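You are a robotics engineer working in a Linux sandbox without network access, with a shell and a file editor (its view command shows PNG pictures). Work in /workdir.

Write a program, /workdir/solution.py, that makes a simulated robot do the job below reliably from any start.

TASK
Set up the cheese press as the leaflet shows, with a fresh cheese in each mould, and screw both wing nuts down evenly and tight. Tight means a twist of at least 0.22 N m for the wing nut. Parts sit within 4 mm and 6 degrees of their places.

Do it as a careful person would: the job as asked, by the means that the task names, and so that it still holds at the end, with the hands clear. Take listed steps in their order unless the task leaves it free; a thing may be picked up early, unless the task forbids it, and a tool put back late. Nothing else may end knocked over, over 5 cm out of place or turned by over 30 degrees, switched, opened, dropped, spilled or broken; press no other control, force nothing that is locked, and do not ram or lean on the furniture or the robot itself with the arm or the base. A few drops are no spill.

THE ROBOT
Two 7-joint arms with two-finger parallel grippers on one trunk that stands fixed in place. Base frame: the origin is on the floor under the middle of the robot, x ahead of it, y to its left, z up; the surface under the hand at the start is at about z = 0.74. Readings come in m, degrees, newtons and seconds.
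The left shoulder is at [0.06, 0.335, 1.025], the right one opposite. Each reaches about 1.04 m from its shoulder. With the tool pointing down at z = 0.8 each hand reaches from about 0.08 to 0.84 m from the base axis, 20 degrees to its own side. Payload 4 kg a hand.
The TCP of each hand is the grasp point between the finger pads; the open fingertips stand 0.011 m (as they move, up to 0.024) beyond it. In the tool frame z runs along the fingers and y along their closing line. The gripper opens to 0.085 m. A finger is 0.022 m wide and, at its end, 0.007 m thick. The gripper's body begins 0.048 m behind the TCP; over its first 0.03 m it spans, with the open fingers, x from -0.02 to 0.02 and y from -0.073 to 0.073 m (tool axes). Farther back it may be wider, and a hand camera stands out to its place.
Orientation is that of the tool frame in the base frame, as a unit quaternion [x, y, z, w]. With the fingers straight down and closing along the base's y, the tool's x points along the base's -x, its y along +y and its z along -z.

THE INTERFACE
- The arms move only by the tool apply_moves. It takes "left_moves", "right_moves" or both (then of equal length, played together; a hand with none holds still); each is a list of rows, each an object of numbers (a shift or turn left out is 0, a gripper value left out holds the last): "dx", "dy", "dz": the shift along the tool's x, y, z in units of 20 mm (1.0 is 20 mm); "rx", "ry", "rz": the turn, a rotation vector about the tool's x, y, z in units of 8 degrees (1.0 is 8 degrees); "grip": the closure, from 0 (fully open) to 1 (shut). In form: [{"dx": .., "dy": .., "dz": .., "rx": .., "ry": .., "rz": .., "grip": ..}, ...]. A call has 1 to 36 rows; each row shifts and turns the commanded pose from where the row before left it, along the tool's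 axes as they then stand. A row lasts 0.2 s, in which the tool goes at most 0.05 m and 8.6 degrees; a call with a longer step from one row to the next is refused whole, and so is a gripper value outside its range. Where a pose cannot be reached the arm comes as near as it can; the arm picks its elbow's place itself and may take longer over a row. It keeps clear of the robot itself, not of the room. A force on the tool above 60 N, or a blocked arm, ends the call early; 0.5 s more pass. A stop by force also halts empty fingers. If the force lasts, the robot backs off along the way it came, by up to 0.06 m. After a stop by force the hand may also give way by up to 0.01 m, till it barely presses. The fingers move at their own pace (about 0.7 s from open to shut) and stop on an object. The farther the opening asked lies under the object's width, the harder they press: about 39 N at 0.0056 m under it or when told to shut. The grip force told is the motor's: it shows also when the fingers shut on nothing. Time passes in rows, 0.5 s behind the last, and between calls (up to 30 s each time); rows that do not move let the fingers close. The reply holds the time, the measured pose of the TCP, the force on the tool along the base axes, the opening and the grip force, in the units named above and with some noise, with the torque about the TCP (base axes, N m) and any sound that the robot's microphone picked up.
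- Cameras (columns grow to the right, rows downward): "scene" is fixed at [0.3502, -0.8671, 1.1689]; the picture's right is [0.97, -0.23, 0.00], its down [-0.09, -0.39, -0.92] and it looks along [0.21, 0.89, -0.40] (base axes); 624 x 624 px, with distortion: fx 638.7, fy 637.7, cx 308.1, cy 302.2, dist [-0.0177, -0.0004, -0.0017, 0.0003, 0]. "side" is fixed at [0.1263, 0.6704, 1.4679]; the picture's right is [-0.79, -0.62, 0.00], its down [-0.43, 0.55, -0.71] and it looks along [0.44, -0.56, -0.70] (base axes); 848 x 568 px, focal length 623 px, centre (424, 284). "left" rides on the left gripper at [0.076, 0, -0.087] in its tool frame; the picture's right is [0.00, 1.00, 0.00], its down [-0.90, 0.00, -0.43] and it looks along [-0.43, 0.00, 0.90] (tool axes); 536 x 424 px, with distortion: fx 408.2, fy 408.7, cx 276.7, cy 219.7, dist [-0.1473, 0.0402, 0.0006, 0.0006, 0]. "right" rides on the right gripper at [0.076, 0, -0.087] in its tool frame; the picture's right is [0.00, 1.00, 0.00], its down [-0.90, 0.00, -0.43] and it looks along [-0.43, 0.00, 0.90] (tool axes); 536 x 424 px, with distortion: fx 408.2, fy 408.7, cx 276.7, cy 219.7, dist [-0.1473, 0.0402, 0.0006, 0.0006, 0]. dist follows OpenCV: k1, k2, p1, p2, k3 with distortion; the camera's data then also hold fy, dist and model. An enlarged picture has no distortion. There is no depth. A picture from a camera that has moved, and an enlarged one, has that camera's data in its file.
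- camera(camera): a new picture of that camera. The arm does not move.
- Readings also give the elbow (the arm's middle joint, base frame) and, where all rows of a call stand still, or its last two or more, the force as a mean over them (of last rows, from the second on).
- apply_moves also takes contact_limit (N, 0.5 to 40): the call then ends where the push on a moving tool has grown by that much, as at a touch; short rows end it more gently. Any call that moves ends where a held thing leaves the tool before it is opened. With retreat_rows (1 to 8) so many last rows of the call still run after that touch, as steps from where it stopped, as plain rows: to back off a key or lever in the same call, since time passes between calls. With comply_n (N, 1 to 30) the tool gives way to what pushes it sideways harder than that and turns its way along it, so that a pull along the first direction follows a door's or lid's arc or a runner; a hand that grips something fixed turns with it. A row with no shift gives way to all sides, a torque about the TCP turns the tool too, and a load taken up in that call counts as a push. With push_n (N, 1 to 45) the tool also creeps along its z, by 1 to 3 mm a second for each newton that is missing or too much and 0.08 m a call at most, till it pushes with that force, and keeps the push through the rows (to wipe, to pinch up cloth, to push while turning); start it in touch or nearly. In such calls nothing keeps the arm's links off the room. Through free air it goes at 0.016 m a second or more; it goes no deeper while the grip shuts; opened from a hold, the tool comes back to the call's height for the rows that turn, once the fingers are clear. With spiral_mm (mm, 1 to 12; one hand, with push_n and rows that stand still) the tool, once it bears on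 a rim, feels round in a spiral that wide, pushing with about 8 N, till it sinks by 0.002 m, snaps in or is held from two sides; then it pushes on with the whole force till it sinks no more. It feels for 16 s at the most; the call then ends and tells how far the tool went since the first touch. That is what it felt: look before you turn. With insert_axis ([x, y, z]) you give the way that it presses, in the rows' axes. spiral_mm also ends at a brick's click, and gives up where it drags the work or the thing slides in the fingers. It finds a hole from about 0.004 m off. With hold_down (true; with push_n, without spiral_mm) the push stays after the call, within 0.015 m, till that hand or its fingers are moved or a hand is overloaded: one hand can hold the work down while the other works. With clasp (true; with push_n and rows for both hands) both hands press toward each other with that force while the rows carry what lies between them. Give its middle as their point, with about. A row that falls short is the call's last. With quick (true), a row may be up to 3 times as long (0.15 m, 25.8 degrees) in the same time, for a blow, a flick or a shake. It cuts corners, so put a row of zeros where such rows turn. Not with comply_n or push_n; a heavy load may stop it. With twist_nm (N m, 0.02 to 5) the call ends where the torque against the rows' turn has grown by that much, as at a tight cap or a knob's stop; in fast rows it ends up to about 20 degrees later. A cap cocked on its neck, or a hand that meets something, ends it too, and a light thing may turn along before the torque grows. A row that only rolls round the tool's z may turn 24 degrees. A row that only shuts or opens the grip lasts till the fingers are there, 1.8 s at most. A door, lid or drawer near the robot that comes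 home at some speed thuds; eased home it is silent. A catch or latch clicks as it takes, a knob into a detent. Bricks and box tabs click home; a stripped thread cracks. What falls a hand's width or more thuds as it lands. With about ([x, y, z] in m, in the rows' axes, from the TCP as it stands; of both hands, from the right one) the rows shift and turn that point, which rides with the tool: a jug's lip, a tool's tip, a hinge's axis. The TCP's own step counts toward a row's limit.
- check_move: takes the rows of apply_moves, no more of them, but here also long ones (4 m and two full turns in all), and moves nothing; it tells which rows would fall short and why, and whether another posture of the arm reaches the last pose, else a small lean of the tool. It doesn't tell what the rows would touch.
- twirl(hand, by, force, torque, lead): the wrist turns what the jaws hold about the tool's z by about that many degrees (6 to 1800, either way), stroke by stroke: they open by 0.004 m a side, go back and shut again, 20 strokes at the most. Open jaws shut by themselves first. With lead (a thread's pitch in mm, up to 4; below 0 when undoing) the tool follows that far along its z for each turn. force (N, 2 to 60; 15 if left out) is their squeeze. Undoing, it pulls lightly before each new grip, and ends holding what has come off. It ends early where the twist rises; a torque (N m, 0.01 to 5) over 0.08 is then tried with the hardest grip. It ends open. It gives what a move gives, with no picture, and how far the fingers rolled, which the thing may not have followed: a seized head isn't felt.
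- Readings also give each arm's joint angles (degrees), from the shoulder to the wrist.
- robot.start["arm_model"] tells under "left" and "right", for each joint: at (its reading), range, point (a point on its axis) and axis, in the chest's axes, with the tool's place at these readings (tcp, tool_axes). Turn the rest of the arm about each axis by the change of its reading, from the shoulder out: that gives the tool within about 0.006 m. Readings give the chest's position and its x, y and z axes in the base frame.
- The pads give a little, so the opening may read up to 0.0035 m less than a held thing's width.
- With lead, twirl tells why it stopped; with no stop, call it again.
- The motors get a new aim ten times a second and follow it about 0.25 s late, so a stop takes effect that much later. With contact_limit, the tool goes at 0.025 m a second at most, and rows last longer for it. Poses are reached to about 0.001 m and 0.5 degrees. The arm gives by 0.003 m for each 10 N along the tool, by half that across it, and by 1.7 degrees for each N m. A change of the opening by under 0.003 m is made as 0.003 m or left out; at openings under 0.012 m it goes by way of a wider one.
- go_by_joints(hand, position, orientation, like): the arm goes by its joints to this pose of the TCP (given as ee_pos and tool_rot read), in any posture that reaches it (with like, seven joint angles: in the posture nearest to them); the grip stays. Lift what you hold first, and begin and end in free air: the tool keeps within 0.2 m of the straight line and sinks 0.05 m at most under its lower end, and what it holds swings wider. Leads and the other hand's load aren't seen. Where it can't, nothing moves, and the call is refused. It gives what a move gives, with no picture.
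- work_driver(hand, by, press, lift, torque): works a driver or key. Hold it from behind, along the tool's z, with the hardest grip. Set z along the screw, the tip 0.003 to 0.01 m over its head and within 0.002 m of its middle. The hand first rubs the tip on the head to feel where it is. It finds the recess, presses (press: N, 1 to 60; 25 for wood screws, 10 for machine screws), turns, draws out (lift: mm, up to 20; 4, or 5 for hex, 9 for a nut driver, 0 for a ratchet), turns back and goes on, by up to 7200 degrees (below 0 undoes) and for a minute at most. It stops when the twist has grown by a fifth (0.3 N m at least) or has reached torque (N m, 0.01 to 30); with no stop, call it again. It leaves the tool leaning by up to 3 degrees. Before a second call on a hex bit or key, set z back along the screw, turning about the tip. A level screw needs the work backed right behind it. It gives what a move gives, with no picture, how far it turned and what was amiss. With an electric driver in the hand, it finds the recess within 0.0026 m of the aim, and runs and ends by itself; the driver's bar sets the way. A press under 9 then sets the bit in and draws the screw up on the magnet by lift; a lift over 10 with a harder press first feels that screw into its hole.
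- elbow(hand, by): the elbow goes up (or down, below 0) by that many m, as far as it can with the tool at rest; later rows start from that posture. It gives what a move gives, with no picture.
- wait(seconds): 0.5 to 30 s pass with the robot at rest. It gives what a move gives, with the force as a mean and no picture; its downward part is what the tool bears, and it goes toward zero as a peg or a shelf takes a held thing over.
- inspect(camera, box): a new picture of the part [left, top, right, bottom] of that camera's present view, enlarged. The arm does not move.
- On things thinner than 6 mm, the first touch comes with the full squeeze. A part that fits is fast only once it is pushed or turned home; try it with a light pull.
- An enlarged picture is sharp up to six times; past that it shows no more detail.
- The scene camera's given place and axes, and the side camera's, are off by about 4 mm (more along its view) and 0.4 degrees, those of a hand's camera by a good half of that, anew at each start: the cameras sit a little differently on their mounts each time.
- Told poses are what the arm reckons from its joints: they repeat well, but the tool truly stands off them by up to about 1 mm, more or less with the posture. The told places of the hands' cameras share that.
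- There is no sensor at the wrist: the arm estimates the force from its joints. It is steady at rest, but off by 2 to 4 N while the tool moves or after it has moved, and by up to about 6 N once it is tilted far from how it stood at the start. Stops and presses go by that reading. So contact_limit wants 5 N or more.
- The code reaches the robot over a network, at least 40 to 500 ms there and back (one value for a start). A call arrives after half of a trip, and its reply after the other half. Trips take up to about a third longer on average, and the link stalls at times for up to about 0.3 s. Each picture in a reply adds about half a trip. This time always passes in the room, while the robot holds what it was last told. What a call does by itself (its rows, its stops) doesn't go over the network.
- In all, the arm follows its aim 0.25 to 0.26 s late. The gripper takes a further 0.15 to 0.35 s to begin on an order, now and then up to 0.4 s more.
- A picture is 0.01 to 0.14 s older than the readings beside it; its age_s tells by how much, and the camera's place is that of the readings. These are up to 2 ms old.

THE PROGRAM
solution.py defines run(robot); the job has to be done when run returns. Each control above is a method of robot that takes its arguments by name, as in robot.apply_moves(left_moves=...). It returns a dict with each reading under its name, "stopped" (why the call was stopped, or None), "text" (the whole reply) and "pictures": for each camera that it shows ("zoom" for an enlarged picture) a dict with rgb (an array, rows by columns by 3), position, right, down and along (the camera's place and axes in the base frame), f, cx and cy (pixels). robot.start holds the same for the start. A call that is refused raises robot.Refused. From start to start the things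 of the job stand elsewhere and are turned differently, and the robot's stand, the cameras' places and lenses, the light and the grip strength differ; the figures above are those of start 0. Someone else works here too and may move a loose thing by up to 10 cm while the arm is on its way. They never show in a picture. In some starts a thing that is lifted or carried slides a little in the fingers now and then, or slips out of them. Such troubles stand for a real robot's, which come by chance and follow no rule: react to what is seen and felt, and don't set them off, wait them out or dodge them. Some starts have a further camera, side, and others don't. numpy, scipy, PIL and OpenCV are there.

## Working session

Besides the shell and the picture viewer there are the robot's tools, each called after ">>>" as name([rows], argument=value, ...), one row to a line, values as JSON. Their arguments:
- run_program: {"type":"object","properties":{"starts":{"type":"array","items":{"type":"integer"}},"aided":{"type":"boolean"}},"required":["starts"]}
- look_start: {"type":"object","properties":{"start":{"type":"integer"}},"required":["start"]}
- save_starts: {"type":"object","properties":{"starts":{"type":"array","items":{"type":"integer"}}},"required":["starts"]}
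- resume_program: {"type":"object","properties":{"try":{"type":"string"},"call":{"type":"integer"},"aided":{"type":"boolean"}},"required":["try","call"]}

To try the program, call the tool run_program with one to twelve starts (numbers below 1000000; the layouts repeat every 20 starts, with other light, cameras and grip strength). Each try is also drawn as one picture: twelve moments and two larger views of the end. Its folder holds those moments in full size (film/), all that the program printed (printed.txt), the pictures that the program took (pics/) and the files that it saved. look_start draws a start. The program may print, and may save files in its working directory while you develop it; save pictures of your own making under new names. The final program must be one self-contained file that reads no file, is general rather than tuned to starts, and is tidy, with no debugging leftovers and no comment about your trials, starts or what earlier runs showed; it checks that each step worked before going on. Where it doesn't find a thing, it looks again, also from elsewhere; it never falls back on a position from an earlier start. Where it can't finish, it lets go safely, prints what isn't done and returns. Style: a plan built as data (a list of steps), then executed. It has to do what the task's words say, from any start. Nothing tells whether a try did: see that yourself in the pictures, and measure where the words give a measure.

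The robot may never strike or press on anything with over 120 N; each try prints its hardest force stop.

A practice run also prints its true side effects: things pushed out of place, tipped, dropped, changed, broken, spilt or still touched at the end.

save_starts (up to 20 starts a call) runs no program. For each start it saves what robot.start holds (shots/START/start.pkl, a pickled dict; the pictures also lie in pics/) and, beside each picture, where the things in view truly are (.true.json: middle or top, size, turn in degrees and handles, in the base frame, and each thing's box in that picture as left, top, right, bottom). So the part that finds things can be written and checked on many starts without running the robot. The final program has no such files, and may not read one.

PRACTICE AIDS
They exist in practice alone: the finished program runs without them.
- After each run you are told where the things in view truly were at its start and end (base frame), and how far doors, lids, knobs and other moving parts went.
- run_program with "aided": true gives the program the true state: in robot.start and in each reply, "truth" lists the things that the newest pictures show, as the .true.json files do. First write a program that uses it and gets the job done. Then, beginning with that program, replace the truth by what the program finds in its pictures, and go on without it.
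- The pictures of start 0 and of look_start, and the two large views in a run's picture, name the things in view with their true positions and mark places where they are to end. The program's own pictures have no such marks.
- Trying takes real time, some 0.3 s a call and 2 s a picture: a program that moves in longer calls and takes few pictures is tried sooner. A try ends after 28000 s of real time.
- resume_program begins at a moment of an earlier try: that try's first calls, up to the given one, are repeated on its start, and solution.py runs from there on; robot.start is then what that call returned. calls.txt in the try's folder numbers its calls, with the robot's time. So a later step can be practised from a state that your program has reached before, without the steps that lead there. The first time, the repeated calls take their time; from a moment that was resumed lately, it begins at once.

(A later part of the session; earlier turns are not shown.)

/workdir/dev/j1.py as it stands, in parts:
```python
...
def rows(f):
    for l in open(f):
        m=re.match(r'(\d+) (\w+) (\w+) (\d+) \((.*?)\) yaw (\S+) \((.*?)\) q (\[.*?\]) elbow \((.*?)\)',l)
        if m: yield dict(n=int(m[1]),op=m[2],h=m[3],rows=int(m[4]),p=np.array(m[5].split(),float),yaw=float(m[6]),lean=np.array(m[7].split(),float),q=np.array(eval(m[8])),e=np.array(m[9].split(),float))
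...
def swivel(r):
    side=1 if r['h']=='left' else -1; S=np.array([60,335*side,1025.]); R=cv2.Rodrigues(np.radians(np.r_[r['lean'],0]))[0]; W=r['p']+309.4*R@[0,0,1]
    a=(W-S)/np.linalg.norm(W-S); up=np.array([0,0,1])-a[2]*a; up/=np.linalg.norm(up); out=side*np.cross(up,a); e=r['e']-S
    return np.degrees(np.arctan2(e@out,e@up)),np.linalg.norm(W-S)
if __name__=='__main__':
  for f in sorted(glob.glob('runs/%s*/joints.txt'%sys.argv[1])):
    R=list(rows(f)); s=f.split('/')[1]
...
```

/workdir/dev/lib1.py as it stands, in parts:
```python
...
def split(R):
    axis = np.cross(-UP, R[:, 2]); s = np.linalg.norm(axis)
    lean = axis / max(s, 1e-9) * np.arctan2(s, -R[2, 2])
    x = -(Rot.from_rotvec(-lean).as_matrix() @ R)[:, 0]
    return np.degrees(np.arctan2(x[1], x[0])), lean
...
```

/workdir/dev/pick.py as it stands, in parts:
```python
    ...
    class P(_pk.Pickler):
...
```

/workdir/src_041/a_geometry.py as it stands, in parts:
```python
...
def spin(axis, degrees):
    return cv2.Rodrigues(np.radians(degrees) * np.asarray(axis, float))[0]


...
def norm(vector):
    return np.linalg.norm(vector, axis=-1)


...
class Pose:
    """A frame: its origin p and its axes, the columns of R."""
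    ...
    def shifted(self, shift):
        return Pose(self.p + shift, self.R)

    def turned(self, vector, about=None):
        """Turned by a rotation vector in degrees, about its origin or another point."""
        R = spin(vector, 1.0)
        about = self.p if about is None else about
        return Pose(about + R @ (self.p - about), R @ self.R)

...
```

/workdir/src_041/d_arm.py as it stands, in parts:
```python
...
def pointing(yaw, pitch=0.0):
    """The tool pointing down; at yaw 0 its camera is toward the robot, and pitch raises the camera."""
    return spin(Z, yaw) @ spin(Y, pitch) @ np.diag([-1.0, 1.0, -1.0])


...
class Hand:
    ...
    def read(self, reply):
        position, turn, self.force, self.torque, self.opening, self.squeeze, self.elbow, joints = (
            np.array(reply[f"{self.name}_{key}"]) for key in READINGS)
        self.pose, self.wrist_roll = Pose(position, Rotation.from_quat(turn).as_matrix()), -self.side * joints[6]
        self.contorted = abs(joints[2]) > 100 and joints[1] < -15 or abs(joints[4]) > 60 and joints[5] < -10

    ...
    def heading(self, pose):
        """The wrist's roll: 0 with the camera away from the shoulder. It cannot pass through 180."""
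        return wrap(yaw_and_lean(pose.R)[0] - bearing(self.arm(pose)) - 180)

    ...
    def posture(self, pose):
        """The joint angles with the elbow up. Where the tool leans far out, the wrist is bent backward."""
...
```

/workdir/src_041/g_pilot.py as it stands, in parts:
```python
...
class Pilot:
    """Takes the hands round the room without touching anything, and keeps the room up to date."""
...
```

```bash
cd /workdir; cat dev/x7.py; echo ------; cat dev/x4.py; echo -----; cat dev/build.py; echo ----; cat dev/p3.py; cat dev/sub.py
```

```text
def _exp(job):
    job.room.sides=(-.6,.6); P=job.pilot; _D.guard=400
    for hand in job.hands: hand.rise(1.12-hand.aim.p[2],.03)
    for hand in job.hands:
        s=hand.side
        def show(w): _say(w,hand.name,_tool(hand.pose),'off',_f(hand.pose.p-hand.aim.p),'elbow',_f(hand.elbow,1000,0),np.round(_D.reply[hand.name+'_joint angles']).tolist(),'want',hand.posture(hand.pose).round().tolist(),'strain %.1f'%hand.strain(hand.pose))
        poses=[(.42,.2,180,0),(.33,.335,180,0),(.33,.335,90,0),(.33,.335,40,0),(.33,.335,-40,0),(.31,.407,-60,0),(.30,.22,150,0),(.28,.1,150,0),(.36,.335,180,20),(.38,.3,180,40),
               (.43,0,90,62),(.42,.2,180,0),(.33,-.097,90,62),(.355,0,90,22),(.38,0,90,32),(.6,.2,180,0),(.28,0,60,62),(.45,.05,120,62),(.5,.1,180,0)] if s<0 or 1 else []
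        for x,y,yaw,pitch in poses:
            goal=Pose((x,y*s,.86 if pitch>21 else .83),pointing(yaw*s,pitch)); c=_D.calls
            if hand.strain(goal)==np.inf: _say('skip',x,y,yaw,pitch); continue
            try: P.travel(hand,goal); show('%d calls'%(_D.calls-c))
            except (Trouble,hand.robot.Refused) as e: _say('TROUBLE',x,y,yaw,pitch,e); hand.unwind()
PLAN=[Step('x',_exp,[])]
------

PLAN[1:]=fittings(NUT, BOTH, ROD_END, x=0, z=-3.4, entry=4, swing=120, guides=[ROD_END])
_wrap(Hand,'grasp',None,lambda s,r,j:_say('   grasp',r,s.opening,s.force,[(t['tilt'],t['foot_top_z']) for t in _D.truth if t['name']=='wing nut' and norm(t['centre']-s.pose.p)<.04]))
-----
import sys, glob, base64, zlib
src=''.join(open(f).read() for f in sorted(glob.glob('/workdir/src/*.py')))
a=dict(x.split('=') for x in sys.argv[1:] if '=' in x)
if 'final' not in sys.argv:
    resume={}
    for item in filter(None,a.get('resume','').split(',')):
        run,call=item.split(':'); line=[l for l in open(f'/workdir/runs/{run}/calls.txt') if l.split()[0]==call][0]
        resume[float(line.split()[1])]=(int(call),base64.b64encode(zlib.compress(open(f'/workdir/runs/{run}/state_{call}.pkl','rb').read())))
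    src+='\n'+open('/workdir/dev/pick.py').read()+open('/workdir/dev/footer.py').read()+'_STOP=%s\n_RESUME=%r\n'%(a.get('stop',99),resume)
    if 'extra' in a: src+=open(a['extra']).read()
compile(src,'s','exec'); open('/workdir/solution.py','w').write(src)
----
exec(open('/workdir/dev/fits.py').read())
job,seat=_loads(open(sys.argv[1],'rb').read(),globals())
room=job.room; thing=[t for t in room.loose(seat.kind) if t.pose][0]; print(thing.pose.p,thing.pose.tilt,bearing(thing.pose.R[:,2]),thing.rest.tilt,thing.awry,[k for k,v in globals().items() if v is thing.rest],room.sides)
print('near',[(t.kind.name,(t.pose.p*1000).round(0).tolist()) for t in room.known([thing]) if norm(t.pose.p-thing.pose.p)<.16])
pl=job.planner(thing)
for g in GRIPS[thing.kind,thing.rest][:40]:
    h=job.hands[1]; t=thing.pose@g.tool
    print('w %.0f'%(g.jaws.width*1000),'lean',yaw_and_lean(t.R)[1].round(0),'reach %.3f %.3f'%(norm(h.arm(t)),norm(h.arm(t.shifted(.035*Z)))),'arm',h.arm(t).round(2),'head %.0f'%h.heading(t),'strain %.1f'%h.strain(t),'gap',((pl.obstacles.gaps(t,hand_boxes(g.jaws.opening))-BOX_MARGINS).min()*1000).round(1),'pick %.1f'%pl.best_pick(h,g,thing.pose,thing.rest)[0])
t=time.time(); c=pl.next_carry(job.goal_of(seat)); print(c and (c.cost,c.goal.pose.p,c.goal.pose.tilt),time.time()-t)
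def sub(path, old, new, count=1):
    path='/workdir/src/'+{'a':'a_geometry','b':'b_parts','c':'c_vision','d':'d_arm','e':'e_room','f':'f_planner','g':'g_pilot','h':'h_job'}[path]+'.py'
    s=open(path).read(); assert s.count(old)>=1, (path, old); assert count!=1 or s.count(old)==1, ('many',old); open(path,'w').write(s.replace(old,new))

def between(f,start,end,new):
    f='/workdir/src/'+[n for n in __import__('os').listdir('/workdir/src') if n.startswith(f+'_')][0]; a=open(f).read(); i=a.index(start); j=a.index(end,i); open(f,'w').write(a[:i]+new+a[j:])
```

```bash
cd /workdir; cat dev/j1.py; cat dev/p1.py; cat dev/load.py; ls runs/*/joints.txt | wc -l; ls runs/*/joints.txt | sed 's/runs\///;s/\/joints.txt//' | tr '\n' ' '
```

```text
import glob,re,sys,numpy as np
def rows(f):
    for l in open(f):
        m=re.match(r'(\d+) (\w+) (\w+) (\d+) \((.*?)\) yaw (\S+) \((.*?)\) q (\[.*?\]) elbow \((.*?)\)',l)
        if m: yield dict(n=int(m[1]),op=m[2],h=m[3],rows=int(m[4]),p=np.array(m[5].split(),float),yaw=float(m[6]),lean=np.array(m[7].split(),float),q=np.array(eval(m[8])),e=np.array(m[9].split(),float))
import cv2
def swivel(r):
    side=1 if r['h']=='left' else -1; S=np.array([60,335*side,1025.]); R=cv2.Rodrigues(np.radians(np.r_[r['lean'],0]))[0]; W=r['p']+309.4*R@[0,0,1]
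    a=(W-S)/np.linalg.norm(W-S); up=np.array([0,0,1])-a[2]*a; up/=np.linalg.norm(up); out=side*np.cross(up,a); e=r['e']-S
    return np.degrees(np.arctan2(e@out,e@up)),np.linalg.norm(W-S)
if __name__=='__main__':
  for f in sorted(glob.glob('runs/%s*/joints.txt'%sys.argv[1])):
    R=list(rows(f)); s=f.split('/')[1]
    for h in('left','right'):
        A=[r for r in R if r['h']==h]; sw=np.array([swivel(r)[0] for r in A]); fl=[b['n'] for a,b in zip(A,A[1:]) if np.sign(a['q'][1])!=np.sign(b['q'][1])]
        print(s,h,'q0',A[0]['q'][:3],'swivel',np.percentile(sw,[0,10,50,90,100]).round(),'q2 flips',fl[:10],'min elbow z',min(r['e'][2] for r in A))
exec(open('/workdir/dev/load.py').read())
class R: pass
PATHS=[]
for s in map(int,sys.argv[1:]):
    robot=R(); robot.start=pickle.load(open(f'/workdir/shots/{s}/start.pkl','rb'))
    T={}
    for f in glob.glob(f'/workdir/shots/{s}/pics/*.true.json'):
        for t in json.load(open(f))['things']: T[t['name'],tuple(t['centre'])]=t
    job=Job(robot); room=job.room
    for t in T.values():
        if t['name'] not in KIND: continue
        th=[x for x in room.things if x.kind is KIND[t['name']] and not x.pose][0]; th.pose=truepose(t); th.rest=th.kind.rests[0]
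    miss=[t.kind.name for t in room.things if not t.pose and t.kind is not LEAFLET]
    if miss: print(s,'missing',miss); continue
    posts=[t.pose.p for t in room.loose(WASHER)]; room.washer_rest.pose=Pose.flat(*np.mean(posts,0)[:2],TABLE,bearing(posts[0]-posts[1]))
    room.note_table(); room.add_rods(); out=[]; t0=time.time()
    try:
      for step in PLAN:
        if step.action is not Job.fit_part: continue
        seat=step.details[0]
        for n in range(6):
            t1=time.time(); c=job.choose(seat); dt=time.time()-t1; tool=c.pick@c.grip.tool
            lean=np.degrees(np.arccos(-tool.R[2,2]))
            out.append('%s%s%s:%.1f%s%s'%(c.thing.kind.name[:3] if c.thing.kind not in(PAN,NUT,BOARD) else {PAN:'pan',NUT:'nut',BOARD:'boa'}[c.thing.kind],c.hand.name[0].upper(),'' if c.goal.fine else '~',c.cost%10,'/%d'%round(lean) if lean>1 else '','[%.0fs]'%dt if dt>3 else ''))
            h=c.hand; h.aim=tool.shifted(APPROACH*Z); h.wrist_roll=h.heading(h.aim); h.opening=c.grip.jaws.width; h.load=Load(c.thing,c.grip,c.grip.tool.inverse()); c.thing.pose=None
            g=resting_pose(c.goal,h.load.pose).shifted(((c.goal.entry+HOVER) if c.goal.fine else .058)*Z); t2=time.time(); P=[h.aim]+sum(job.pilot.legs(h,g),[])
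            assert max(norm(b.p-a.p) for a,b in zip(P,P[1:]))<.0495 and max(norm(turn_of(a.R.T@b.R)) for a,b in zip(P,P[1:]))<8.5
            out[-1]+='^%d(%d)'%(1000*(max(p.p[2] for p in P)-g.p[2]),len(P))+('[%.0fs]'%(time.time()-t2) if time.time()-t2>1.5 else ''); h.load=None; PATHS.append((s,np.array([p.p for p in P])))
            c.thing.pose,c.thing.rest=levelled(c.goal.pose,c.goal.rest),c.goal.rest
            if c.goal.fine: c.thing.pose=likest(c.thing.kind,c.thing.pose,room.base.pose); room.add_to_press(c.thing); break
        else: out.append('LOOP')
    except GiveUp as e: out.append('GIVEUP '+str(e))
    print(s,'%.0fs'%(time.time()-t0),*out,flush=True)
import glob, pickle, sys, time, json
exec(compile(''.join(open(f).read() for f in sorted(glob.glob('/workdir/src/*.py'))),'solution','exec'))
sys.path.insert(0,'/workdir/dev'); from mont import mont
np.set_printoptions(precision=2,suppress=True,linewidth=170)
KIND={'cheese press base':BASE,'whey pan':PAN,'draining board':BOARD,'cheese mould':MOULD,'fresh cheese':CHEESE,'follower':FOLLOWER,'pusher block':PUSHER,'washer':WASHER,'crossbar':BAR,'wing nut':NUT}
def truepose(t):
    P=Pose.flat(*t['centre'][:2],t['foot_top_z'][0],t['yaw'])
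    if t['name']=='wing nut' and t['tilt']>45: return Pose.flat(*t['centre'][:2],TABLE,t['yaw']+180)@NUT_LYING
    return P
def draw(view,items,k=2,im=None):
    if im is None: im=cv2.resize(np.clip(view.rgb[:,:,::-1],0,255).astype(np.uint8),None,fx=k,fy=k,interpolation=cv2.INTER_CUBIC)
    for shape,pose,col,*scr in items:
        t=Trace(view,shape,pose,freedom([X]),scr[0] if scr else ())
        for u,v in t.pixels: cv2.circle(im,(int(((u+.5)*k-.5)*16),int(((v+.5)*k-.5)*16)),14,col,-1,cv2.LINE_AA,4)
    return im
30
036_start51 037_start0 038_start45 038_start49 038_start60 038_start62 038_start63 038_start64 038_start66 038_start67 038_start72 038_start73 038_start75 038_start77 039_start60 039_start73 040_start60 040_start73 041_start61 041_start65 041_start68 041_start69 041_start70 041_start71 041_start74 041_start76 041_start78 041_start79 041_start80 041_start82 
```

```bash
cd /workdir; cat src/e_room.py; grep -h "lean [3-6][0-9]" runs/03[458]_start*/log.txt | grep pick | awk '{print $4,$5,$6,$12,$13,$14,$15,$16,$17,$18,$19,$20,$21,$22,$23,$24}' | head -5
```

```text
# ------------------------------------------------------------------------------------ the room

STOCK = [BASE, LEAFLET, BAR, PAN, BOARD] + 2 * [MOULD, CHEESE, FOLLOWER, PUSHER, WASHER, NUT]
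CELL = 0.004
# The heights over the table of the faces on which a part may lie, and with those between them.
LEVELS = [height * MM for height in (0, 26, 38, 82, 88, 94, 124, 144)]
LIFTS = sorted(LEVELS + [height * MM for height in (13, 52, 67, 109, 155)])
CORNER, FAR_CORNER = np.array([0.15, -0.68]), np.array([1.1, 0.68])

Find = namedtuple("Find", "merit pose rest awry")


class Thing:
    """A thing on the table; its pose is None while it is not known or the thing is in a hand.
    After a fall it may lie awry: on anything, and only roughly as in its rest."""

    def __init__(self, kind, pose=None, rest=UPRIGHT):
        self.kind, self.pose, self.rest = kind, pose, rest
        self.fitted, self.awry, self.last_seen = False, False, None

    @property
    def skin(self):
        return self.pose(self.kind.shape.skin)

    @property
    def middle(self):
        return self.pose(self.kind.shape.middle)

    def lose(self, near=None):
        self.last_seen, self.pose = self.pose.p if near is None else near, None
        self.fitted = self.awry = False

    def assume(self, find):
        self.pose, self.rest, self.awry = find.pose, find.rest, False
        if find.awry:
            self.lie_awry(find.pose)

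    def lie_awry(self, pose):
        """Notes a pose with the rest that is nearest to it, in which the part's x axis is the level one."""
        rests = [rest for rest in (*self.kind.rests, *self.kind.tumbles) if rest is not ON_POST]
        self.rest, self.awry = min(rests, key=lambda rest: abs(rest.tilt - pose.tilt)), True
        tipped = Pose(pose.p, spin(Z, bearing(pose.R[:, 2]) - 90) @ spin(X, -pose.tilt))
        self.pose = pose if not self.rest.tilt else likest(self.kind, pose, tipped) if self.kind.period else tipped


def look_alikes(period, pose, rest=UPRIGHT):
    """The poses in which a part looks the same as in this one."""
    return [pose] if rest.tilt else [pose @ Pose(R=spin(Z, yaw)) for yaw in range(0, 360, period or 15)]


def likest(kind, pose, model, rest=UPRIGHT):
    return max(look_alikes(kind.period, pose, rest), key=lambda alike: np.trace(alike.R.T @ model.R))


def levelled(pose, rest):
    """The pose without any lean, or without any roll about its own axis for a part that lies."""
    if not rest.tilt:
        return Pose.flat(*pose.p, pose.yaw)
    hub = pose(rest.local(rest.p[2] * Z))
    return Pose.flat(*(hub - rest.p[2] * Z), bearing(pose.R[:, 2]) - 90) @ rest


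def cells(points):
    return np.round((points[..., :2].clip(CORNER, FAR_CORNER - CELL) - CORNER) / CELL).astype(np.int32)


def footprints(clouds):
    """A floor plan with each cloud's convex outline filled in."""
    plan = np.zeros(cells(FAR_CORNER)[::-1] + 1, np.uint8)
    for cloud in clouds:
        cv2.fillConvexPoly(plan, cv2.convexHull(cells(cloud)), 1)
    return plan


def plan_values(plan, points):
    return plan[tuple(cells(points).T[::-1])]


class Room:
    """What is known of the things on the table."""

    def __init__(self):
        self.things = [Thing(kind) for kind in STOCK]
        self.base, self.washer_rest = self.things[0], Thing(REST)
        self.press = []
        self.add_to_press(self.base)
        self.table, self.sides = np.zeros((0, 3)), (0.0, 0.0)

    def known(self, without=()):
        return [thing for thing in (*self.things, self.washer_rest) if thing.pose and thing not in without]

    def loose(self, kind):
        return [thing for thing in self.things if thing.kind is kind and not thing.fitted]

    def nearest(self, kind, point):
        return min((part for part in self.press if part.kind is kind), key=lambda part: norm(part.pose.p - point))

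    def part(self, kind, side):
        """The press's part of this kind on the left (1) or right (-1)."""
        return self.nearest(kind, self.base.pose(side * ROD * X))

    def screens(self, target=None):
        """What may hide the target; the base does not hide its own rods."""
        without = [target, self.base] if target and target.kind is ROD_END else [target]
        return [(thing.kind.shape, thing.pose) for thing in self.known(without)]

    def obstacles(self, without=()):
        return Obstacles([thing.skin for thing in self.known(without)], self.sides)

    def add_rods(self):
        self.base.pose = likest(BASE, self.base.pose, Pose(R=spin(Z, 90)))
        for side in (-1, 1):
            self.add_to_press(Thing(ROD_END, self.base.pose @ Pose((side * ROD, 0, ROD_TOP))))

    def add_to_press(self, thing):
        thing.fitted = True
        self.press.append(thing)

    def place(self, thing, pose):
        """Notes a thing's pose; the press moves as a whole, and the washers' rest with a washer on it."""
        move = pose @ thing.pose.inverse()
        if thing.fitted and thing.kind is NUT:
            far_rod = 2 * self.base.pose.p - thing.pose.p
            swing = wrap(bearing(pose.p - far_rod) - bearing(thing.pose.p - far_rod))
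            move = Pose(pose.p - thing.pose.p).turned(swing * Z, pose.p)
        if thing.fitted:
            for part in self.press:
                part.pose = move @ part.pose
        elif thing.rest is ON_POST and self.washer_rest.pose and norm(pose.p - thing.pose.p) > 0.003:
            self.washer_rest.pose = move @ self.washer_rest.pose
        thing.pose = pose

    def take_stock(self, views, wanted, least):
        """Searches views from above for the wanted things, which must not be known at present."""
        chart, finds = Chart(views, CORNER, FAR_CORNER), []
        for kind in dict.fromkeys(thing.kind for thing in wanted):
            for rest in kind.rests:
                for score, guess in chart.search(kind, rest, 2 * STOCK.count(kind) + 1):
                    if score > 0.1:
                        found = fit(views, kind.shape, guess, on_table(kind, rest, 0.006, 6), self.screens())
                        finds.append((np.sqrt(score * found.quality), kind, rest, found.pose))
        for score, kind, rest, pose in sorted(finds, key=lambda find: -find[0]):
            missing = [thing for thing in wanted if thing.kind is kind and not thing.pose]
            taken = footprints(thing.skin for thing in self.known([self.washer_rest]))
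            if missing and score > least and plan_values(taken, pose(kind.shape.skin)).mean() < 0.3:
                missing[0].pose, missing[0].rest = pose, rest
        posts = [thing.pose.p for thing in self.loose(WASHER) if thing.pose and thing.rest is ON_POST]
        if len(posts) == 2 and norm(posts[0] - posts[1]) < 0.06:
            self.washer_rest.pose = Pose.flat(*np.mean(posts, 0)[:2], TABLE, bearing(posts[0] - posts[1]))
        self.note_table()

    def whereabouts(self, views, thing, near, reach, heights=(0, 0)):
        """Where views suggest that a lost thing lies, in any way and about so high over the table; best first."""
        kind, count, reach = thing.kind, 3 + int(5 * reach), reach + thing.kind.shape.size.max() / 2
        chart = Chart(views, np.maximum(near[:2] - reach, CORNER), np.minimum(near[:2] + reach, FAR_CORNER))
        lifts = [lift for lift in LIFTS if heights[0] - 0.005 < lift < heights[1] + 0.005]
        guesses = [(score if self.sides[0] < guess.p[1] < self.sides[1] else score / 2, guess, rest, lift in LEVELS)
                   for rest in (*kind.rests, *kind.tumbles) for lift in (lifts[:1] if rest is ON_POST else lifts)
                   for score, guess in chart.search(kind, rest, count, lift) if score and self.may_lie(thing, guess, 0.011)]
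        finds = []
        for score, guess, rest, on_a_face in sorted(guesses, key=lambda guess: -guess[0])[:15 + 2 * count]:
            trials = [(guess, anyhow(kind, guess, 0.008, 14), 1.0, True)]
            if on_a_face and rest in kind.rests:
                trials += [(guess, on_table(kind, rest, 0.006, 6), 1.1, False)]
            elif on_a_face and 89 < rest.tilt < 115 and not kind.period:
                turned = [guess.turned(yaw * Z, guess(kind.shape.middle)) for yaw in range(0, 360, 90)]
                trials += [(pose, on_table(kind, rest, 0.006, 22), 1.1, True) for pose in turned]
            for pose, free, weight, awry in trials:
                found = fit(views, kind.shape, pose, free, self.screens())
                match = found.quality * min(1, found.seen / len(views) / 0.4)
                if self.may_lie(thing, found.pose):
                    finds.append(Find(weight * np.cbrt(score * match ** 2), found.pose, rest, awry))
        return sorted(finds, key=lambda find: -find.merit)

    def may_lie(self, thing, pose, leeway=0.005):
        """Whether a thing could lie there: on something, and not in anything."""
        shape = thing.kind.shape
        skin, middle = pose(shape.skin), pose(shape.middle)
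        gap = skin[:, 2].min() - TABLE
        for other in self.known([thing]):
            if other.kind is thing.kind and norm(other.middle - middle) < max(0.025, 0.9 * shape.size.min()):
                return False
            gap = min(gap, shape.distance(pose.local(other.skin)), other.kind.shape.distance(other.pose.local(skin)))
        return abs(gap) < leeway

    def note_table(self):
        """All between the places where parts have been seen is table; furniture may stand close beside that."""
        points = np.vstack([self.table] + [thing.skin for thing in self.known() if thing.kind is not LEAFLET])
        if len(points):
            right = points[:, 1].min() - (0.02 if len(self.table) else 0.09)
            self.sides = min(self.sides[0], right), max(self.sides[1], points[:, 1].max() + 0.02)
            self.table = points[cv2.convexHull(points[:, :2].astype(np.float32), returnPoints=False).ravel()]

    def free_table(self, without=()):
        """A floor plan of how far each place on the table is from the nearest thing."""
        things = footprints(thing.skin for thing in self.known(without))
        return cv2.distanceTransform(1 - things, cv2.DIST_L2, 3) * CELL * footprints([self.table])

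    def detour(self, line):
        """The bend that keeps a load over free table and away from the rods, as far as that is worth it."""
        gaps, rods = self.free_table(), self.base.pose(RODS)

        def risk(bend):
            points = line + bend
            by_rod = norm(points[:, None, :2] - rods[:, :2]).min(1) < 0.09
            risks = 1 + 3 * (plan_values(gaps, points) < 0.025) + 4 * by_rod + 99 * (points[:, 0] < 0.27)
            return risks[1:] @ norm(np.diff(points, axis=0))

        bulges = itertools.product(np.arange(-4, 3) * 0.04, np.arange(-2, 3) * 0.04, [0])
        return min((np.outer(4 * SHARES * (1 - SHARES), bulge) for bulge in bulges), key=risk)

    def free_spots(self, thing, rest):
        """Lists of poses in which the thing could be set down, one list for each place, the best place first."""
        gaps, skin = self.free_table([thing]), thing.kind.shape.skin[::3]
        period = 360 if rest.tilt else thing.kind.period
        spots = []
        for x, y in itertools.product(np.arange(0.28, 0.7, 0.025), np.arange(-0.35, 0.36, 0.05)):
            poses = [Pose.flat(x, y, TABLE, yaw) @ rest for yaw in range(0, period or 1, 30)]
            rooms = [plan_values(gaps, pose(skin)).min() for pose in poses]
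            if max(rooms) > 0.012:
                merit = min(max(rooms), 0.07) - 0.08 * np.hypot(x - 0.42, y)
                spots.append((merit, [pose for pose, room in zip(poses, rooms) if room > 0.012]))
        return [poses for _, poses in sorted(spots, key=lambda spot: -spot[0])]


class Obstacles:
    """Points that a hand has to keep clear of, with the table and whatever stands to both sides of the parts."""

    def __init__(self, clouds, sides):
        self.points, self.sides = np.vstack([np.zeros((0, 3))] + clouds).T.astype(np.float32, order="C"), sides

    def gaps(self, tool, boxes, floor=TABLE):
        """For each box riding on the tool, how far it is from the nearest obstacle."""
        centres, halves = (boxes[:, 1] + boxes[:, 0]) / 2, (boxes[:, 1] - boxes[:, 0]) / 2
        lows, highs = (tool(centres) + sign * halves @ np.abs(tool.R.T) for sign in (-1, 1))
        beside = np.minimum(lows[:, 1] - self.sides[0], self.sides[1] - highs[:, 1])
        gaps = np.minimum(lows[:, 2] - floor, np.maximum(beside, lows[:, 2] - TABLE - 0.24))
        near = ((self.points > lows.min(0)[:, None] - 0.035) & (self.points < highs.max(0)[:, None] + 0.035)).all(0)
        if near.any():
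            x, y, z = (np.abs(along - centre[:, None]) - half[:, None]
                       for along, centre, half in zip(tool.local(self.points[:, near].T).T, centres.T, halves.T))
            gaps = np.minimum(gaps, np.maximum(np.maximum(x, y), z).min(1))
        return gaps

    def allow(self, tool, opening):
        """Whether a pose that has strayed from a planned one still leaves the hand some room."""
        return (self.gaps(tool, hand_boxes(opening)) > BOX_MARGINS / 3).all()

    def squeeze(self, tool, opening):
        """How cramped the empty hand is at a pose; infinite if it may touch something."""
        spare = self.gaps(tool, hand_boxes(opening)) - BOX_MARGINS
        return np.inf if spare.min() < 0 else 0.5 * ((1 - spare / 0.012).clip(0) ** 2)[::2].sum()
wing nut right yaw 74 lean 50 -> (430 -37 764) yaw -90 lean 40 table
wing nut right yaw 154 lean 0 -> (405 -3 766) yaw -90 lean 62 table
wing nut right yaw -104 lean 0 -> (405 -3 766) yaw -90 lean 62 table
wing nut right yaw 78 lean 40 -> (432 -47 769) yaw -120 lean 22 table
wing nut right yaw 103 lean 0 -> (380 47 766) yaw -90 lean 62 table
```

```bash
cd /workdir; cat > dev/j2.py <<'E'
exec(open('/workdir/dev/load.py').read())
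import j1
class R: pass
robot=R(); robot.start=pickle.load(open('/workdir/shots/0/start.pkl','rb')); H={h.name:h for h in Pilot(robot).hands}
for f in sorted(sum((glob.glob('runs/%s*/joints.txt'%a) for a in sys.argv[1:]),[])):
    last=None; A=list(j1.rows(f))
    for i,r in enumerate(A):
        if norm(r['lean'])>38 and r['p'][2]<790 and r['rows']==1:
            if last and r['n']-last<4: continue
            last=r['n']; h=H[r['h']]; pose=Pose(r['p']/1000,spin(np.r_[r['lean'],0],1)@pointing(r['yaw']))
            prev=[a for a in A[max(0,i-8):i] if a['h']==r['h']]
            print(f.split('/')[1][:3],f.split('/')[1][9:],r['n'],r['h'][0],r['p'].astype(int),'yaw %4.0f lean %2.0f head %4.0f'%(r['yaw'],norm(r['lean']),h.heading(pose)),'q',r['q'].round().astype(int),'want',h.posture(pose).round().astype(int)[[1,3,4,5,6]],'sw %.0f'%j1.swivel(r)[0],'elbow',r['e'].astype(int),'minz',int(min(a['e'][2] for a in prev)))
E
python dev/j2.py 038 041 | cut -c1-200
```

```text
038 45 327 l [402   2 767] yaw  100 lean 62 head  -64 q [ -8  70 -27 136  43 -53  47] want [ 64 136  50 -75  26] sw 30 elbow [ 451  389 1168] minz 1104
038 49 297 r [ 365 -484  764] yaw -122 lean 40 head   55 q [-11  51 -18 113  54  62   8] want [ 49 113  42  52  19] sw 15 elbow [ 380 -397 1290] minz 1290
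038 49 338 r [ 271 -339  762] yaw   84 lean 50 head -141 q [  63   56   26  129   17   38 -153] want [ 54 128  40  49 178] sw -21 elbow [ 224  -18 1255] minz 1255
038 49 344 r [331 -36 764] yaw  -90 lean 40 head   29 q [ 46  63 -28  80  37  86   3] want [59 80 18 78 19] sw 26 elbow [ 323  -64 1217] minz 1218
038 60 335 r [408  -3 766] yaw  -81 lean 61 head   89 q [-151  -68 -146  108  -90   93  165] want [ 62 108 101 -63 -17] sw -32 elbow [ 392 -125 1182] minz 1182
038 60 358 r [ 538 -396  764] yaw   76 lean 40 head -118 q [-133  -99  -79   85  -63   84  -67] want [  57   85   39   65 -144] sw -103 elbow [334 -19 952] minz 952
038 62 256 r [ 292 -336  764] yaw  171 lean 40 head   -5 q [ -3  50   4 110  -5  60   1] want [ 50 110  -3  61  -2] sw -1 elbow [ 382 -351 1295] minz 1295
038 62 289 r [330  97 766] yaw  -87 lean 61 head   63 q [-15  92 -64 126 -10 -24 109] want [ 61 127  58 -65   9] sw 74 elbow [ 465 -444 1014] minz 1014
038 63 249 r [ 804 -138  762] yaw -166 lean 50 head   -1 q [ 34  65  33  89  36 -26 -60] want [ 61  88  -4 -19   3] sw -29 elbow [ 381 -121 1200] minz 1199
038 63 255 r [437 -37 765] yaw -120 lean 40 head   15 q [ 36  73 -25  50  30 101   2] want [71 50 11 98 13] sw 26 elbow [ 390 -102 1151] minz 1150
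038 63 276 r [ 740 -193  762] yaw -165 lean 50 head    6 q [ 21  58  18 104  23 -35 -29] want [ 57 103  10 -30  -6] sw -15 elbow [ 394 -206 1248] minz 1248
038 63 282 r [437 -38 764] yaw -119 lean 39 head   16 q [ 40  71 -12  52  20  98   9] want [70 51 10 96 14] sw 13 elbow [ 368  -79 1165] minz 1165
038 72 295 r [ 622 -462  763] yaw  101 lean 50 head  -90 q [-135  -90 -100   87  -48   45  -57] want [  61   88 -114  -57   39] sw -82 elbow [ 348  -23 1021] minz 1021
038 72 301 r [431 -37 765] yaw  -90 lean 40 head   37 q [-114  -68 -145   66   -4   80   49] want [65 66 23 84 27] sw -34 elbow [ 201   37 1176] minz 1021
038 72 328 r [430 -44 765] yaw  -90 lean 42 head   37 q [-108  -74 -128   65  -17   84   58] want [65 65 24 85 27] sw -50 elbow [ 167   62 1133] minz 1133
038 73 292 l [456  55 766] yaw  110 lean 62 head  -68 q [-36  82 -53 122  56 -11  35] want [ 62 123  74 -63  -3] sw 58 elbow [ 391  582 1089] minz 986
038 73 322 r [430 -42 761] yaw  -90 lean 42 head   36 q [ 36  73 -40  65  53  99   9] want [66 65 24 85 27] sw 39 elbow [ 387 -100 1155] minz 1156
038 75 252 r [ 706 -138  763] yaw  -93 lean 50 head   91 q [-169  -76 -138   60  -91   89  130] want [ 70  61 -58  65 124] sw -42 elbow [ 459 -238 1123] minz 1123
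038 75 258 r [386 -38 763] yaw -120 lean 39 head   12 q [-109  -83 -107   62  -46  105   50] want [66 62  8 91 10] sw -72 elbow [ 184   70 1069] minz 1070
038 75 280 r [ 443 -451  764] yaw -167 lean 40 head   20 q [-160  -79 -111   75  -38   93   59] want [61 76 13 81 14] sw -67 elbow [ 445 -176 1098] minz 1098
038 77 248 r [ 501 -381  763] yaw -130 lean 40 head   39 q [-147  -71 -128   76  -18   75   62] want [61 77 25 77 26] sw -49 elbow [ 388 -102 1156] minz 1156
038 77 278 r [ 332 -358  764] yaw  169 lean 41 head   -3 q [-156  -71 -118  100  -41   87   46] want [ 53 101  -3  67  -1] sw -56 elbow [ 417 -151 1159] minz 1158
041 61 310 r [333 -51 765] yaw  -31 lean 62 head  133 q [  2  70 -24  86 -21  73 144] want [ 67  86 -40  82 159] sw 24 elbow [ 455 -326 1169] minz 1170
041 68 260 r [ 381 -289  763] yaw  132 lean 40 head  -35 q [-18  53  -8 102 -18  61 -22] want [ 52 103 -25  62 -16] sw 7 elbow [ 375 -441 1281] minz 1268
041 68 327 l [403 -53 765] yaw -119 lean 60 head  132 q [  79   77   20   54   24   91 -137] want [  77   52   41   97 -145] sw -18 elbow [ 143  -73 1115] minz 1116
041 69 355 l [352 -97 766] yaw  120 lean 60 head   -8 q [ 70  68  25 140  11 -89 -21] want [ 64 139   7 -83   3] sw -23 elbow [ 197  -36 1180] minz 1180
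041 70 274 r [ 515 -213  764] yaw  -78 lean 40 head  110 q [-17  55 -13  95 -35  51 137] want [ 54  95 -46  57 145] sw 12 elbow [ 387 -437 1267] minz 1266
041 70 337 l [307 153 767] yaw   60 lean 61 head -128 q [-27  66 -26 115 -29  48 156] want [ 61 116 129 -63  -2] sw 26 elbow [ 396  511 1202] minz 1202
041 71 301 r [655  -3 765] yaw  -91 lean 61 head   83 q [  0  72 -10  69 -65  59 132] want [ 72  69 -75  64 135] sw 11 elbow [ 461 -333 1154] minz 1154
041 71 353 l [654   4 765] yaw   90 lean 61 head  -84 q [  1  72  -8  69 -68  60 134] want [ 71  69 -75  64 136] sw 9 elbow [ 460  327 1155] minz 1155
041 74 328 r [430 -43 765] yaw  -91 lean 42 head   36 q [66 67 28 67  2 81 42] want [65 65 24 86 26] sw -25 elbow [ 223   24 1185] minz 1185
041 74 372 r [426   4 768] yaw  123 lean 49 head -123 q [  76   65   20   76   25   70 -135] want [  64   75   41   77 -146] sw -17 elbow [ 158   40 1200] minz 1132
041 74 418 l [429  97 766] yaw -120 lean 60 head  123 q [  64   65    1   89   48   76 -157] want [  65   88   48   77 -157] sw 0 elbow [ 234   -9 1203] minz 1203
041 76 278 r [ 671 -134  763] yaw -141 lean 50 head   32 q [  0  56  -9 109  39 -33  -4] want [ 55 109  42 -38 -14] sw 8 elbow [ 408 -337 1262] minz 1261
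041 76 284 r [355 -35 764] yaw  -90 lean 40 head   31 q [ 51  61 -15  78  30  82  12] want [61 77 19 79 21] sw 14 elbow [ 295  -46 1228] minz 1229
041 76 339 r [ 357 -153  768] yaw  -59 lean 60 head  128 q [-16  62 -12 106 -40  61 162] want [ 61 107 -49  68 170] sw 12 elbow [ 415 -438 1223] minz 1214
041 78 262 r [ 844 -222  762] yaw  165 lean 50 head  -32 q [ 36  70  38  77  -2   0 -46] want [  65   75  101   25 -124] sw -34 elbow [ 384 -103 1168] minz 1168
041 78 268 r [480 -37 764] yaw  -90 lean 40 head   40 q [53 68  8 57 18 86 36] want [68 56 25 88 32] sw -6 elbow [ 302  -23 1181] minz 1168
041 78 314 r [503  47 766] yaw -122 lean 61 head   32 q [ 17  62 -10 124  32 -62  11] want [ 61 124  32 -66   2] sw 11 elbow [ 419 -229 1220] minz 1134
041 79 257 r [ 369 -293  764] yaw  122 lean 40 head -104 q [ 44  46  -1 136 -99 -40  -5] want [  46  136 -102  -40   -3] sw 2 elbow [ 282 -121 1315] minz 1314
041 80 362 l [454 -97 767] yaw  120 lean 60 head  -22 q [ 30  61  -9 127  20 -65  11] want [ 60 127  21 -66   3] sw 9 elbow [ 382  151 1228] minz 1192
041 82 277 r [ 293 -335  764] yaw  171 lean 40 head   -5 q [ -6  50  -1 109  -2  61  -3] want [ 50 109  -3  61  -2] sw 3 elbow [ 381 -370 1294] minz 1294
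041 82 318 r [528 199 769] yaw  175 lean 61 head  -75 q [  58   71  -21   78  103   70 -145] want [ 69  77 -92 -55  35] sw 21 elbow [ 273    5 1165] minz 1165
```

```bash
cd /workdir; sed -n '/^25[0-9] /p;/^26[0-3] /p;/^28[0-9] /p' runs/041_start79/joints.txt | cut -c1-170; python - <<'E'
import pickle
s=pickle.load(open('/workdir/shots/0/start.pkl','rb')); print(s['arm_model'])
E
grep -h go_by runs/03[679]*/joints.txt runs/038*/joints.txt | cut -c1-150 | head -20; grep -c REFUSED runs/03[6-9]*/log.txt runs/040*/log.txt | grep -v ':0'
```

```text
251 apply left 12 (381 440 1061) yaw 180 (-0 0) q [-24.6, 4.9, -5.9, 98.7, 0.5, 76.6, 18.7] elbow (90 350 1444)
252 apply right 4 (380 -440 1139) yaw 180 (-0 -0) q [-8.1, 3.0, 11.9, 86.3, -0.6, 90.8, 19.9] elbow (82 -339 1445)
253 go_by right 0 (369 -294 1140) yaw 122 (-34 -21) q [31.7, -2.3, -12.8, 104.9, -141.5, -88.0, 72.8] elbow (47 -344 1445)
254 apply right 24 (369 -294 822) yaw 122 (-34 -22) q [42.0, 35.0, -4.0, 136.6, -110.8, -44.6, 10.7] elbow (243 -173 1370)
256 apply right 18 (368 -293 763) yaw 122 (-34 -22) q [44.4, 46.6, -1.2, 136.9, -98.5, -40.2, -5.9] elbow (282 -120 1314)
257 apply right 1 (369 -293 764) yaw 122 (-34 -21) q [44.3, 46.5, -1.3, 136.5, -99.4, -40.3, -5.1] elbow (282 -121 1315)
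258 apply right 3 (369 -293 764) yaw 122 (-34 -21) q [44.3, 46.5, -1.3, 136.5, -99.4, -40.3, -5.1] elbow (282 -121 1315)
259 apply right 4 (368 -292 798) yaw 122 (-34 -21) q [43.2, 39.8, -2.7, 136.6, -106.6, -42.6, 4.3] elbow (260 -150 1348)
260 apply right 13 (368 -293 1140) yaw 122 (-34 -21) q [34.5, -2.1, -10.2, 104.6, -141.6, -88.4, 72.5] elbow (49 -344 1445)
262 apply right 5 (368 -293 1179) yaw 122 (-34 -21) q [34.3, -3.0, -10.1, 98.2, -141.6, -93.9, 77.2] elbow (44 -348 1445)
280 apply right 5 (368 -294 1539) yaw 134 (-18 -55) q [38.0, -6.3, -16.3, 40.6, -123.4, -107.9, 117.0] elbow (26 -364 1443)
282 apply right 5 (368 -293 1579) yaw 133 (-16 -60) q [39.3, -3.0, -20.8, 29.3, -116.7, -109.7, 120.7] elbow (45 -350 1445)
285 apply right 5 (368 -293 1619) yaw 122 (-7 -65) q [39.4, -0.9, -22.7, 16.0, -117.4, -108.6, 112.6] elbow (57 -340 1445)
287 apply right 5 (369 -293 1659) yaw 108 (2 -73) q [37.8, -5.0, -8.0, 17.1, -138.2, -98.7, 97.3] elbow (34 -357 1444)
289 apply right 5 (369 -293 1699) yaw 96 (8 -80) q [40.9, -6.4, -1.2, 16.6, -144.1, -91.7, 84.3] elbow (28 -365 1443)
{'left': {'at': [-3.52, 16.32, -36.67, 86.02, 9.69, 80.97, 146.34], 'range': [[-175.0, 175.0], [-126.0, 126.0], [-175.0, 175.0], [2.0, 145.0], [-175.0, 175.0], [-117.0, 117.0], [-175.0, 175.0]], 'point': [[0.06, 0.33, -0.1284], [0.0597, 0.3354, 0.0], [0.1183, 0.3454, 0.2019], [0.174, 0.3437, 0.4049], [0.3421, 0.2245, 0.373], [0.4291, 0.1665, 0.3562], [0.4287, 0.1662, 0.1888]], 'axis': [[0.0, 0.0, -1.0], [-0.0614, 0.9981, 0.0], [0.2805, 0.0173, 0.9597], [0.5228, 0.8358, -0.1678], [0.8225, -0.5463, -0.1582], [0.553, 0.8332, -0.0017], [-0.002, -0.0007, -1.0]], 'slides': [False, False, False, False, False, False, False], 'tcp': [0.4284, 0.1661, 0.0467], 'tool_axes': [[-1.0, -0.0015, 0.002], [-0.0015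, 1.0, -0.0007], [-0.002, -0.0007, -1.0]]}, 'right': {'at': [-38.38, 37.96, -81.55, 89.81, 37.65, 84.91, 135.19], 'range': [[-175.0, 175.0], [-126.0, 126.0], [-175.0, 175.0], [2.0, 145.0], [-175.0, 175.0], [-117.0, 117.0], [-175.0, 175.0]], 'point': [[0.06, -0.33, -0.1284], [0.0567, -0.3342, 0.0], [0.1541, -0.4196, 0.1659], [0.2523, -0.4961, 0.3356], [0.3962, -0.3459, 0.3212], [0.4709, -0.2714, 0.3119], [0.4709, -0.2712, 0.1445]], 'axis': [[0.0, 0.0, 1.0], [0.6209, 0.7839, 0.0], [-0.4822, 0.3819, -0.7884], [-0.5201, 0.5994, 0.6084], [-0.7065, -0.7022, 0.0878], [-0.7049, 0.7093, -0.0001], [-0.0007, -0.0006, 1.0]], 'slides': [False, False, False, False, False, False, False], 'tcp': [0.471, -0.2711, 0.0024], 'tool_axes': [[-1.0, -0.0002, -0.0007], [-0.0002, 1.0, 0.0006], [0.0007, 0.0006, -1.0]]}}
2 go_by left 0 (350 150 1100) yaw 90 (0 -0) q [-15.8, 53.2, -120.5, 91.2, -131.4, -113.3, 175.3] elbow (377 435 1281)
4 go_by left 0 (420 330 1140) yaw -180 (-0 -0) q [-9.9, 6.5, -11.0, 82.4, 1.1, 91.0, -1.0] elbow (105 343 1443)
5 go_by left 0 (420 330 1140) yaw 180 (-0 -0) q [-9.9, 6.5, -11.1, 82.4, 1.1, 91.0, -1.0] elbow (105 343 1443)
8 go_by right 0 (350 -150 1099) yaw -90 (0 -0) q [-16.1, 53.0, -120.4, 91.5, -131.3, -112.8, 175.7] elbow (376 -437 1282)
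10 go_by right 0 (420 -330 1140) yaw -180 (0 0) q [-7.4, 6.6, -8.3, 82.3, 0.9, 91.4, -0.6] elbow (106 -342 1443)
11 go_by right 0 (420 -330 1140) yaw -180 (0 0) q [-7.4, 6.6, -8.3, 82.3, 0.9, 91.4, -0.6] elbow (107 -342 1443)
```

```bash
cd /workdir; cat > dev/j3.py <<'E'
exec(open('/workdir/dev/load.py').read())
class R: pass
robot=R(); robot.start=pickle.load(open('/workdir/shots/0/start.pkl','rb')); H={h.name:h for h in Pilot(robot).hands}
def fk(name,q):
    m=robot.start['arm_model'][name]; T=Pose(m['tcp'],np.array(m['tool_axes']).T)
    for j in reversed(range(7)): T=T.turned(np.array(m['axis'][j])*(q[j]-m['at'][j]),np.array(m['point'][j]))
    return T.shifted(1.0247*Z)
def path(name,a,b):
    a,b=np.array(a),np.array(b); P=np.array([fk(name,a+t*(b-a)).p for t in np.linspace(0,1,41)]); d=P[-1]-P[0]
    t=np.clip((P-P[0])@d/max(d@d,1e-9),0,1); return 'ends %s %s dev %.3f sink %.3f'%(P[0],P[-1],norm(P-P[0]-np.outer(t,d)).max(),min(P[0,2],P[-1,2])-P[:,2].min())
def post(name,x,y,z,yaw,pitch): return H[name].posture(Pose((x,y,z),pointing(yaw,pitch)))
if __name__=='__main__':
  print('ok ',path('right',[-8.1,3,11.9,86.3,-.6,90.8,19.9],[31.7,-2.3,-12.8,104.9,-141.5,-88,72.8]))
  print('ok ',path('left',[-15.8,53.2,-120.5,91.2,-131.4,-113.3,175.3],[-9.9,6.5,-11,82.4,1.1,91,-1]))
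  print('ok ',path('left',[111.5,-8.4,55.4,125.2,-1.6,-2.3,9.5],[1.7,6,2.1,82.9,0,90.9,.1]))
  print(post('left',.405,.003,1.14,90,62),post('left',.405,.003,.82,90,62))
  print('no ',path('left',[47,30.2,-1.5,48.8,.8,101.1,14.3],post('left',.405,.003,1.14,90,62)))
  print('no ',path('left',[46.8,22.6,-2.0,18.7,0.8,109.5,14.5],post('left',.405,.003,1.14,90,62)))
  print('no ',path('right',[34.5,-2.1,-10.2,104.6,-141.6,-88.4,72.5],[0,6,0,82.8,0,90.9,0]))
E
python dev/j3.py
```

```text
ok  ends [ 0.38 -0.44  1.14] [ 0.37 -0.29  1.14] dev 0.397 sink 0.000
ok  ends [0.35 0.15 1.1 ] [0.42 0.33 1.14] dev 0.432 sink 0.006
ok  ends [ 0.35 -0.1   1.14] [0.42 0.33 1.14] dev 0.092 sink 0.026
[  9.67  10.36   0.   108.85 -68.81  68.98 112.82] [  9.67  52.79   0.   124.5   81.76 -61.58  -3.04]
no  ends [ 0.41 -0.05  1.14] [ 0.41 -0.    1.14] dev 0.052 sink 0.027
no  ends [ 0.41 -0.06  1.38] [ 0.41 -0.    1.14] dev 0.035 sink 0.000
no  ends [ 0.37 -0.29  1.14] [ 0.42 -0.33  1.14] dev 0.411 sink 0.000
```

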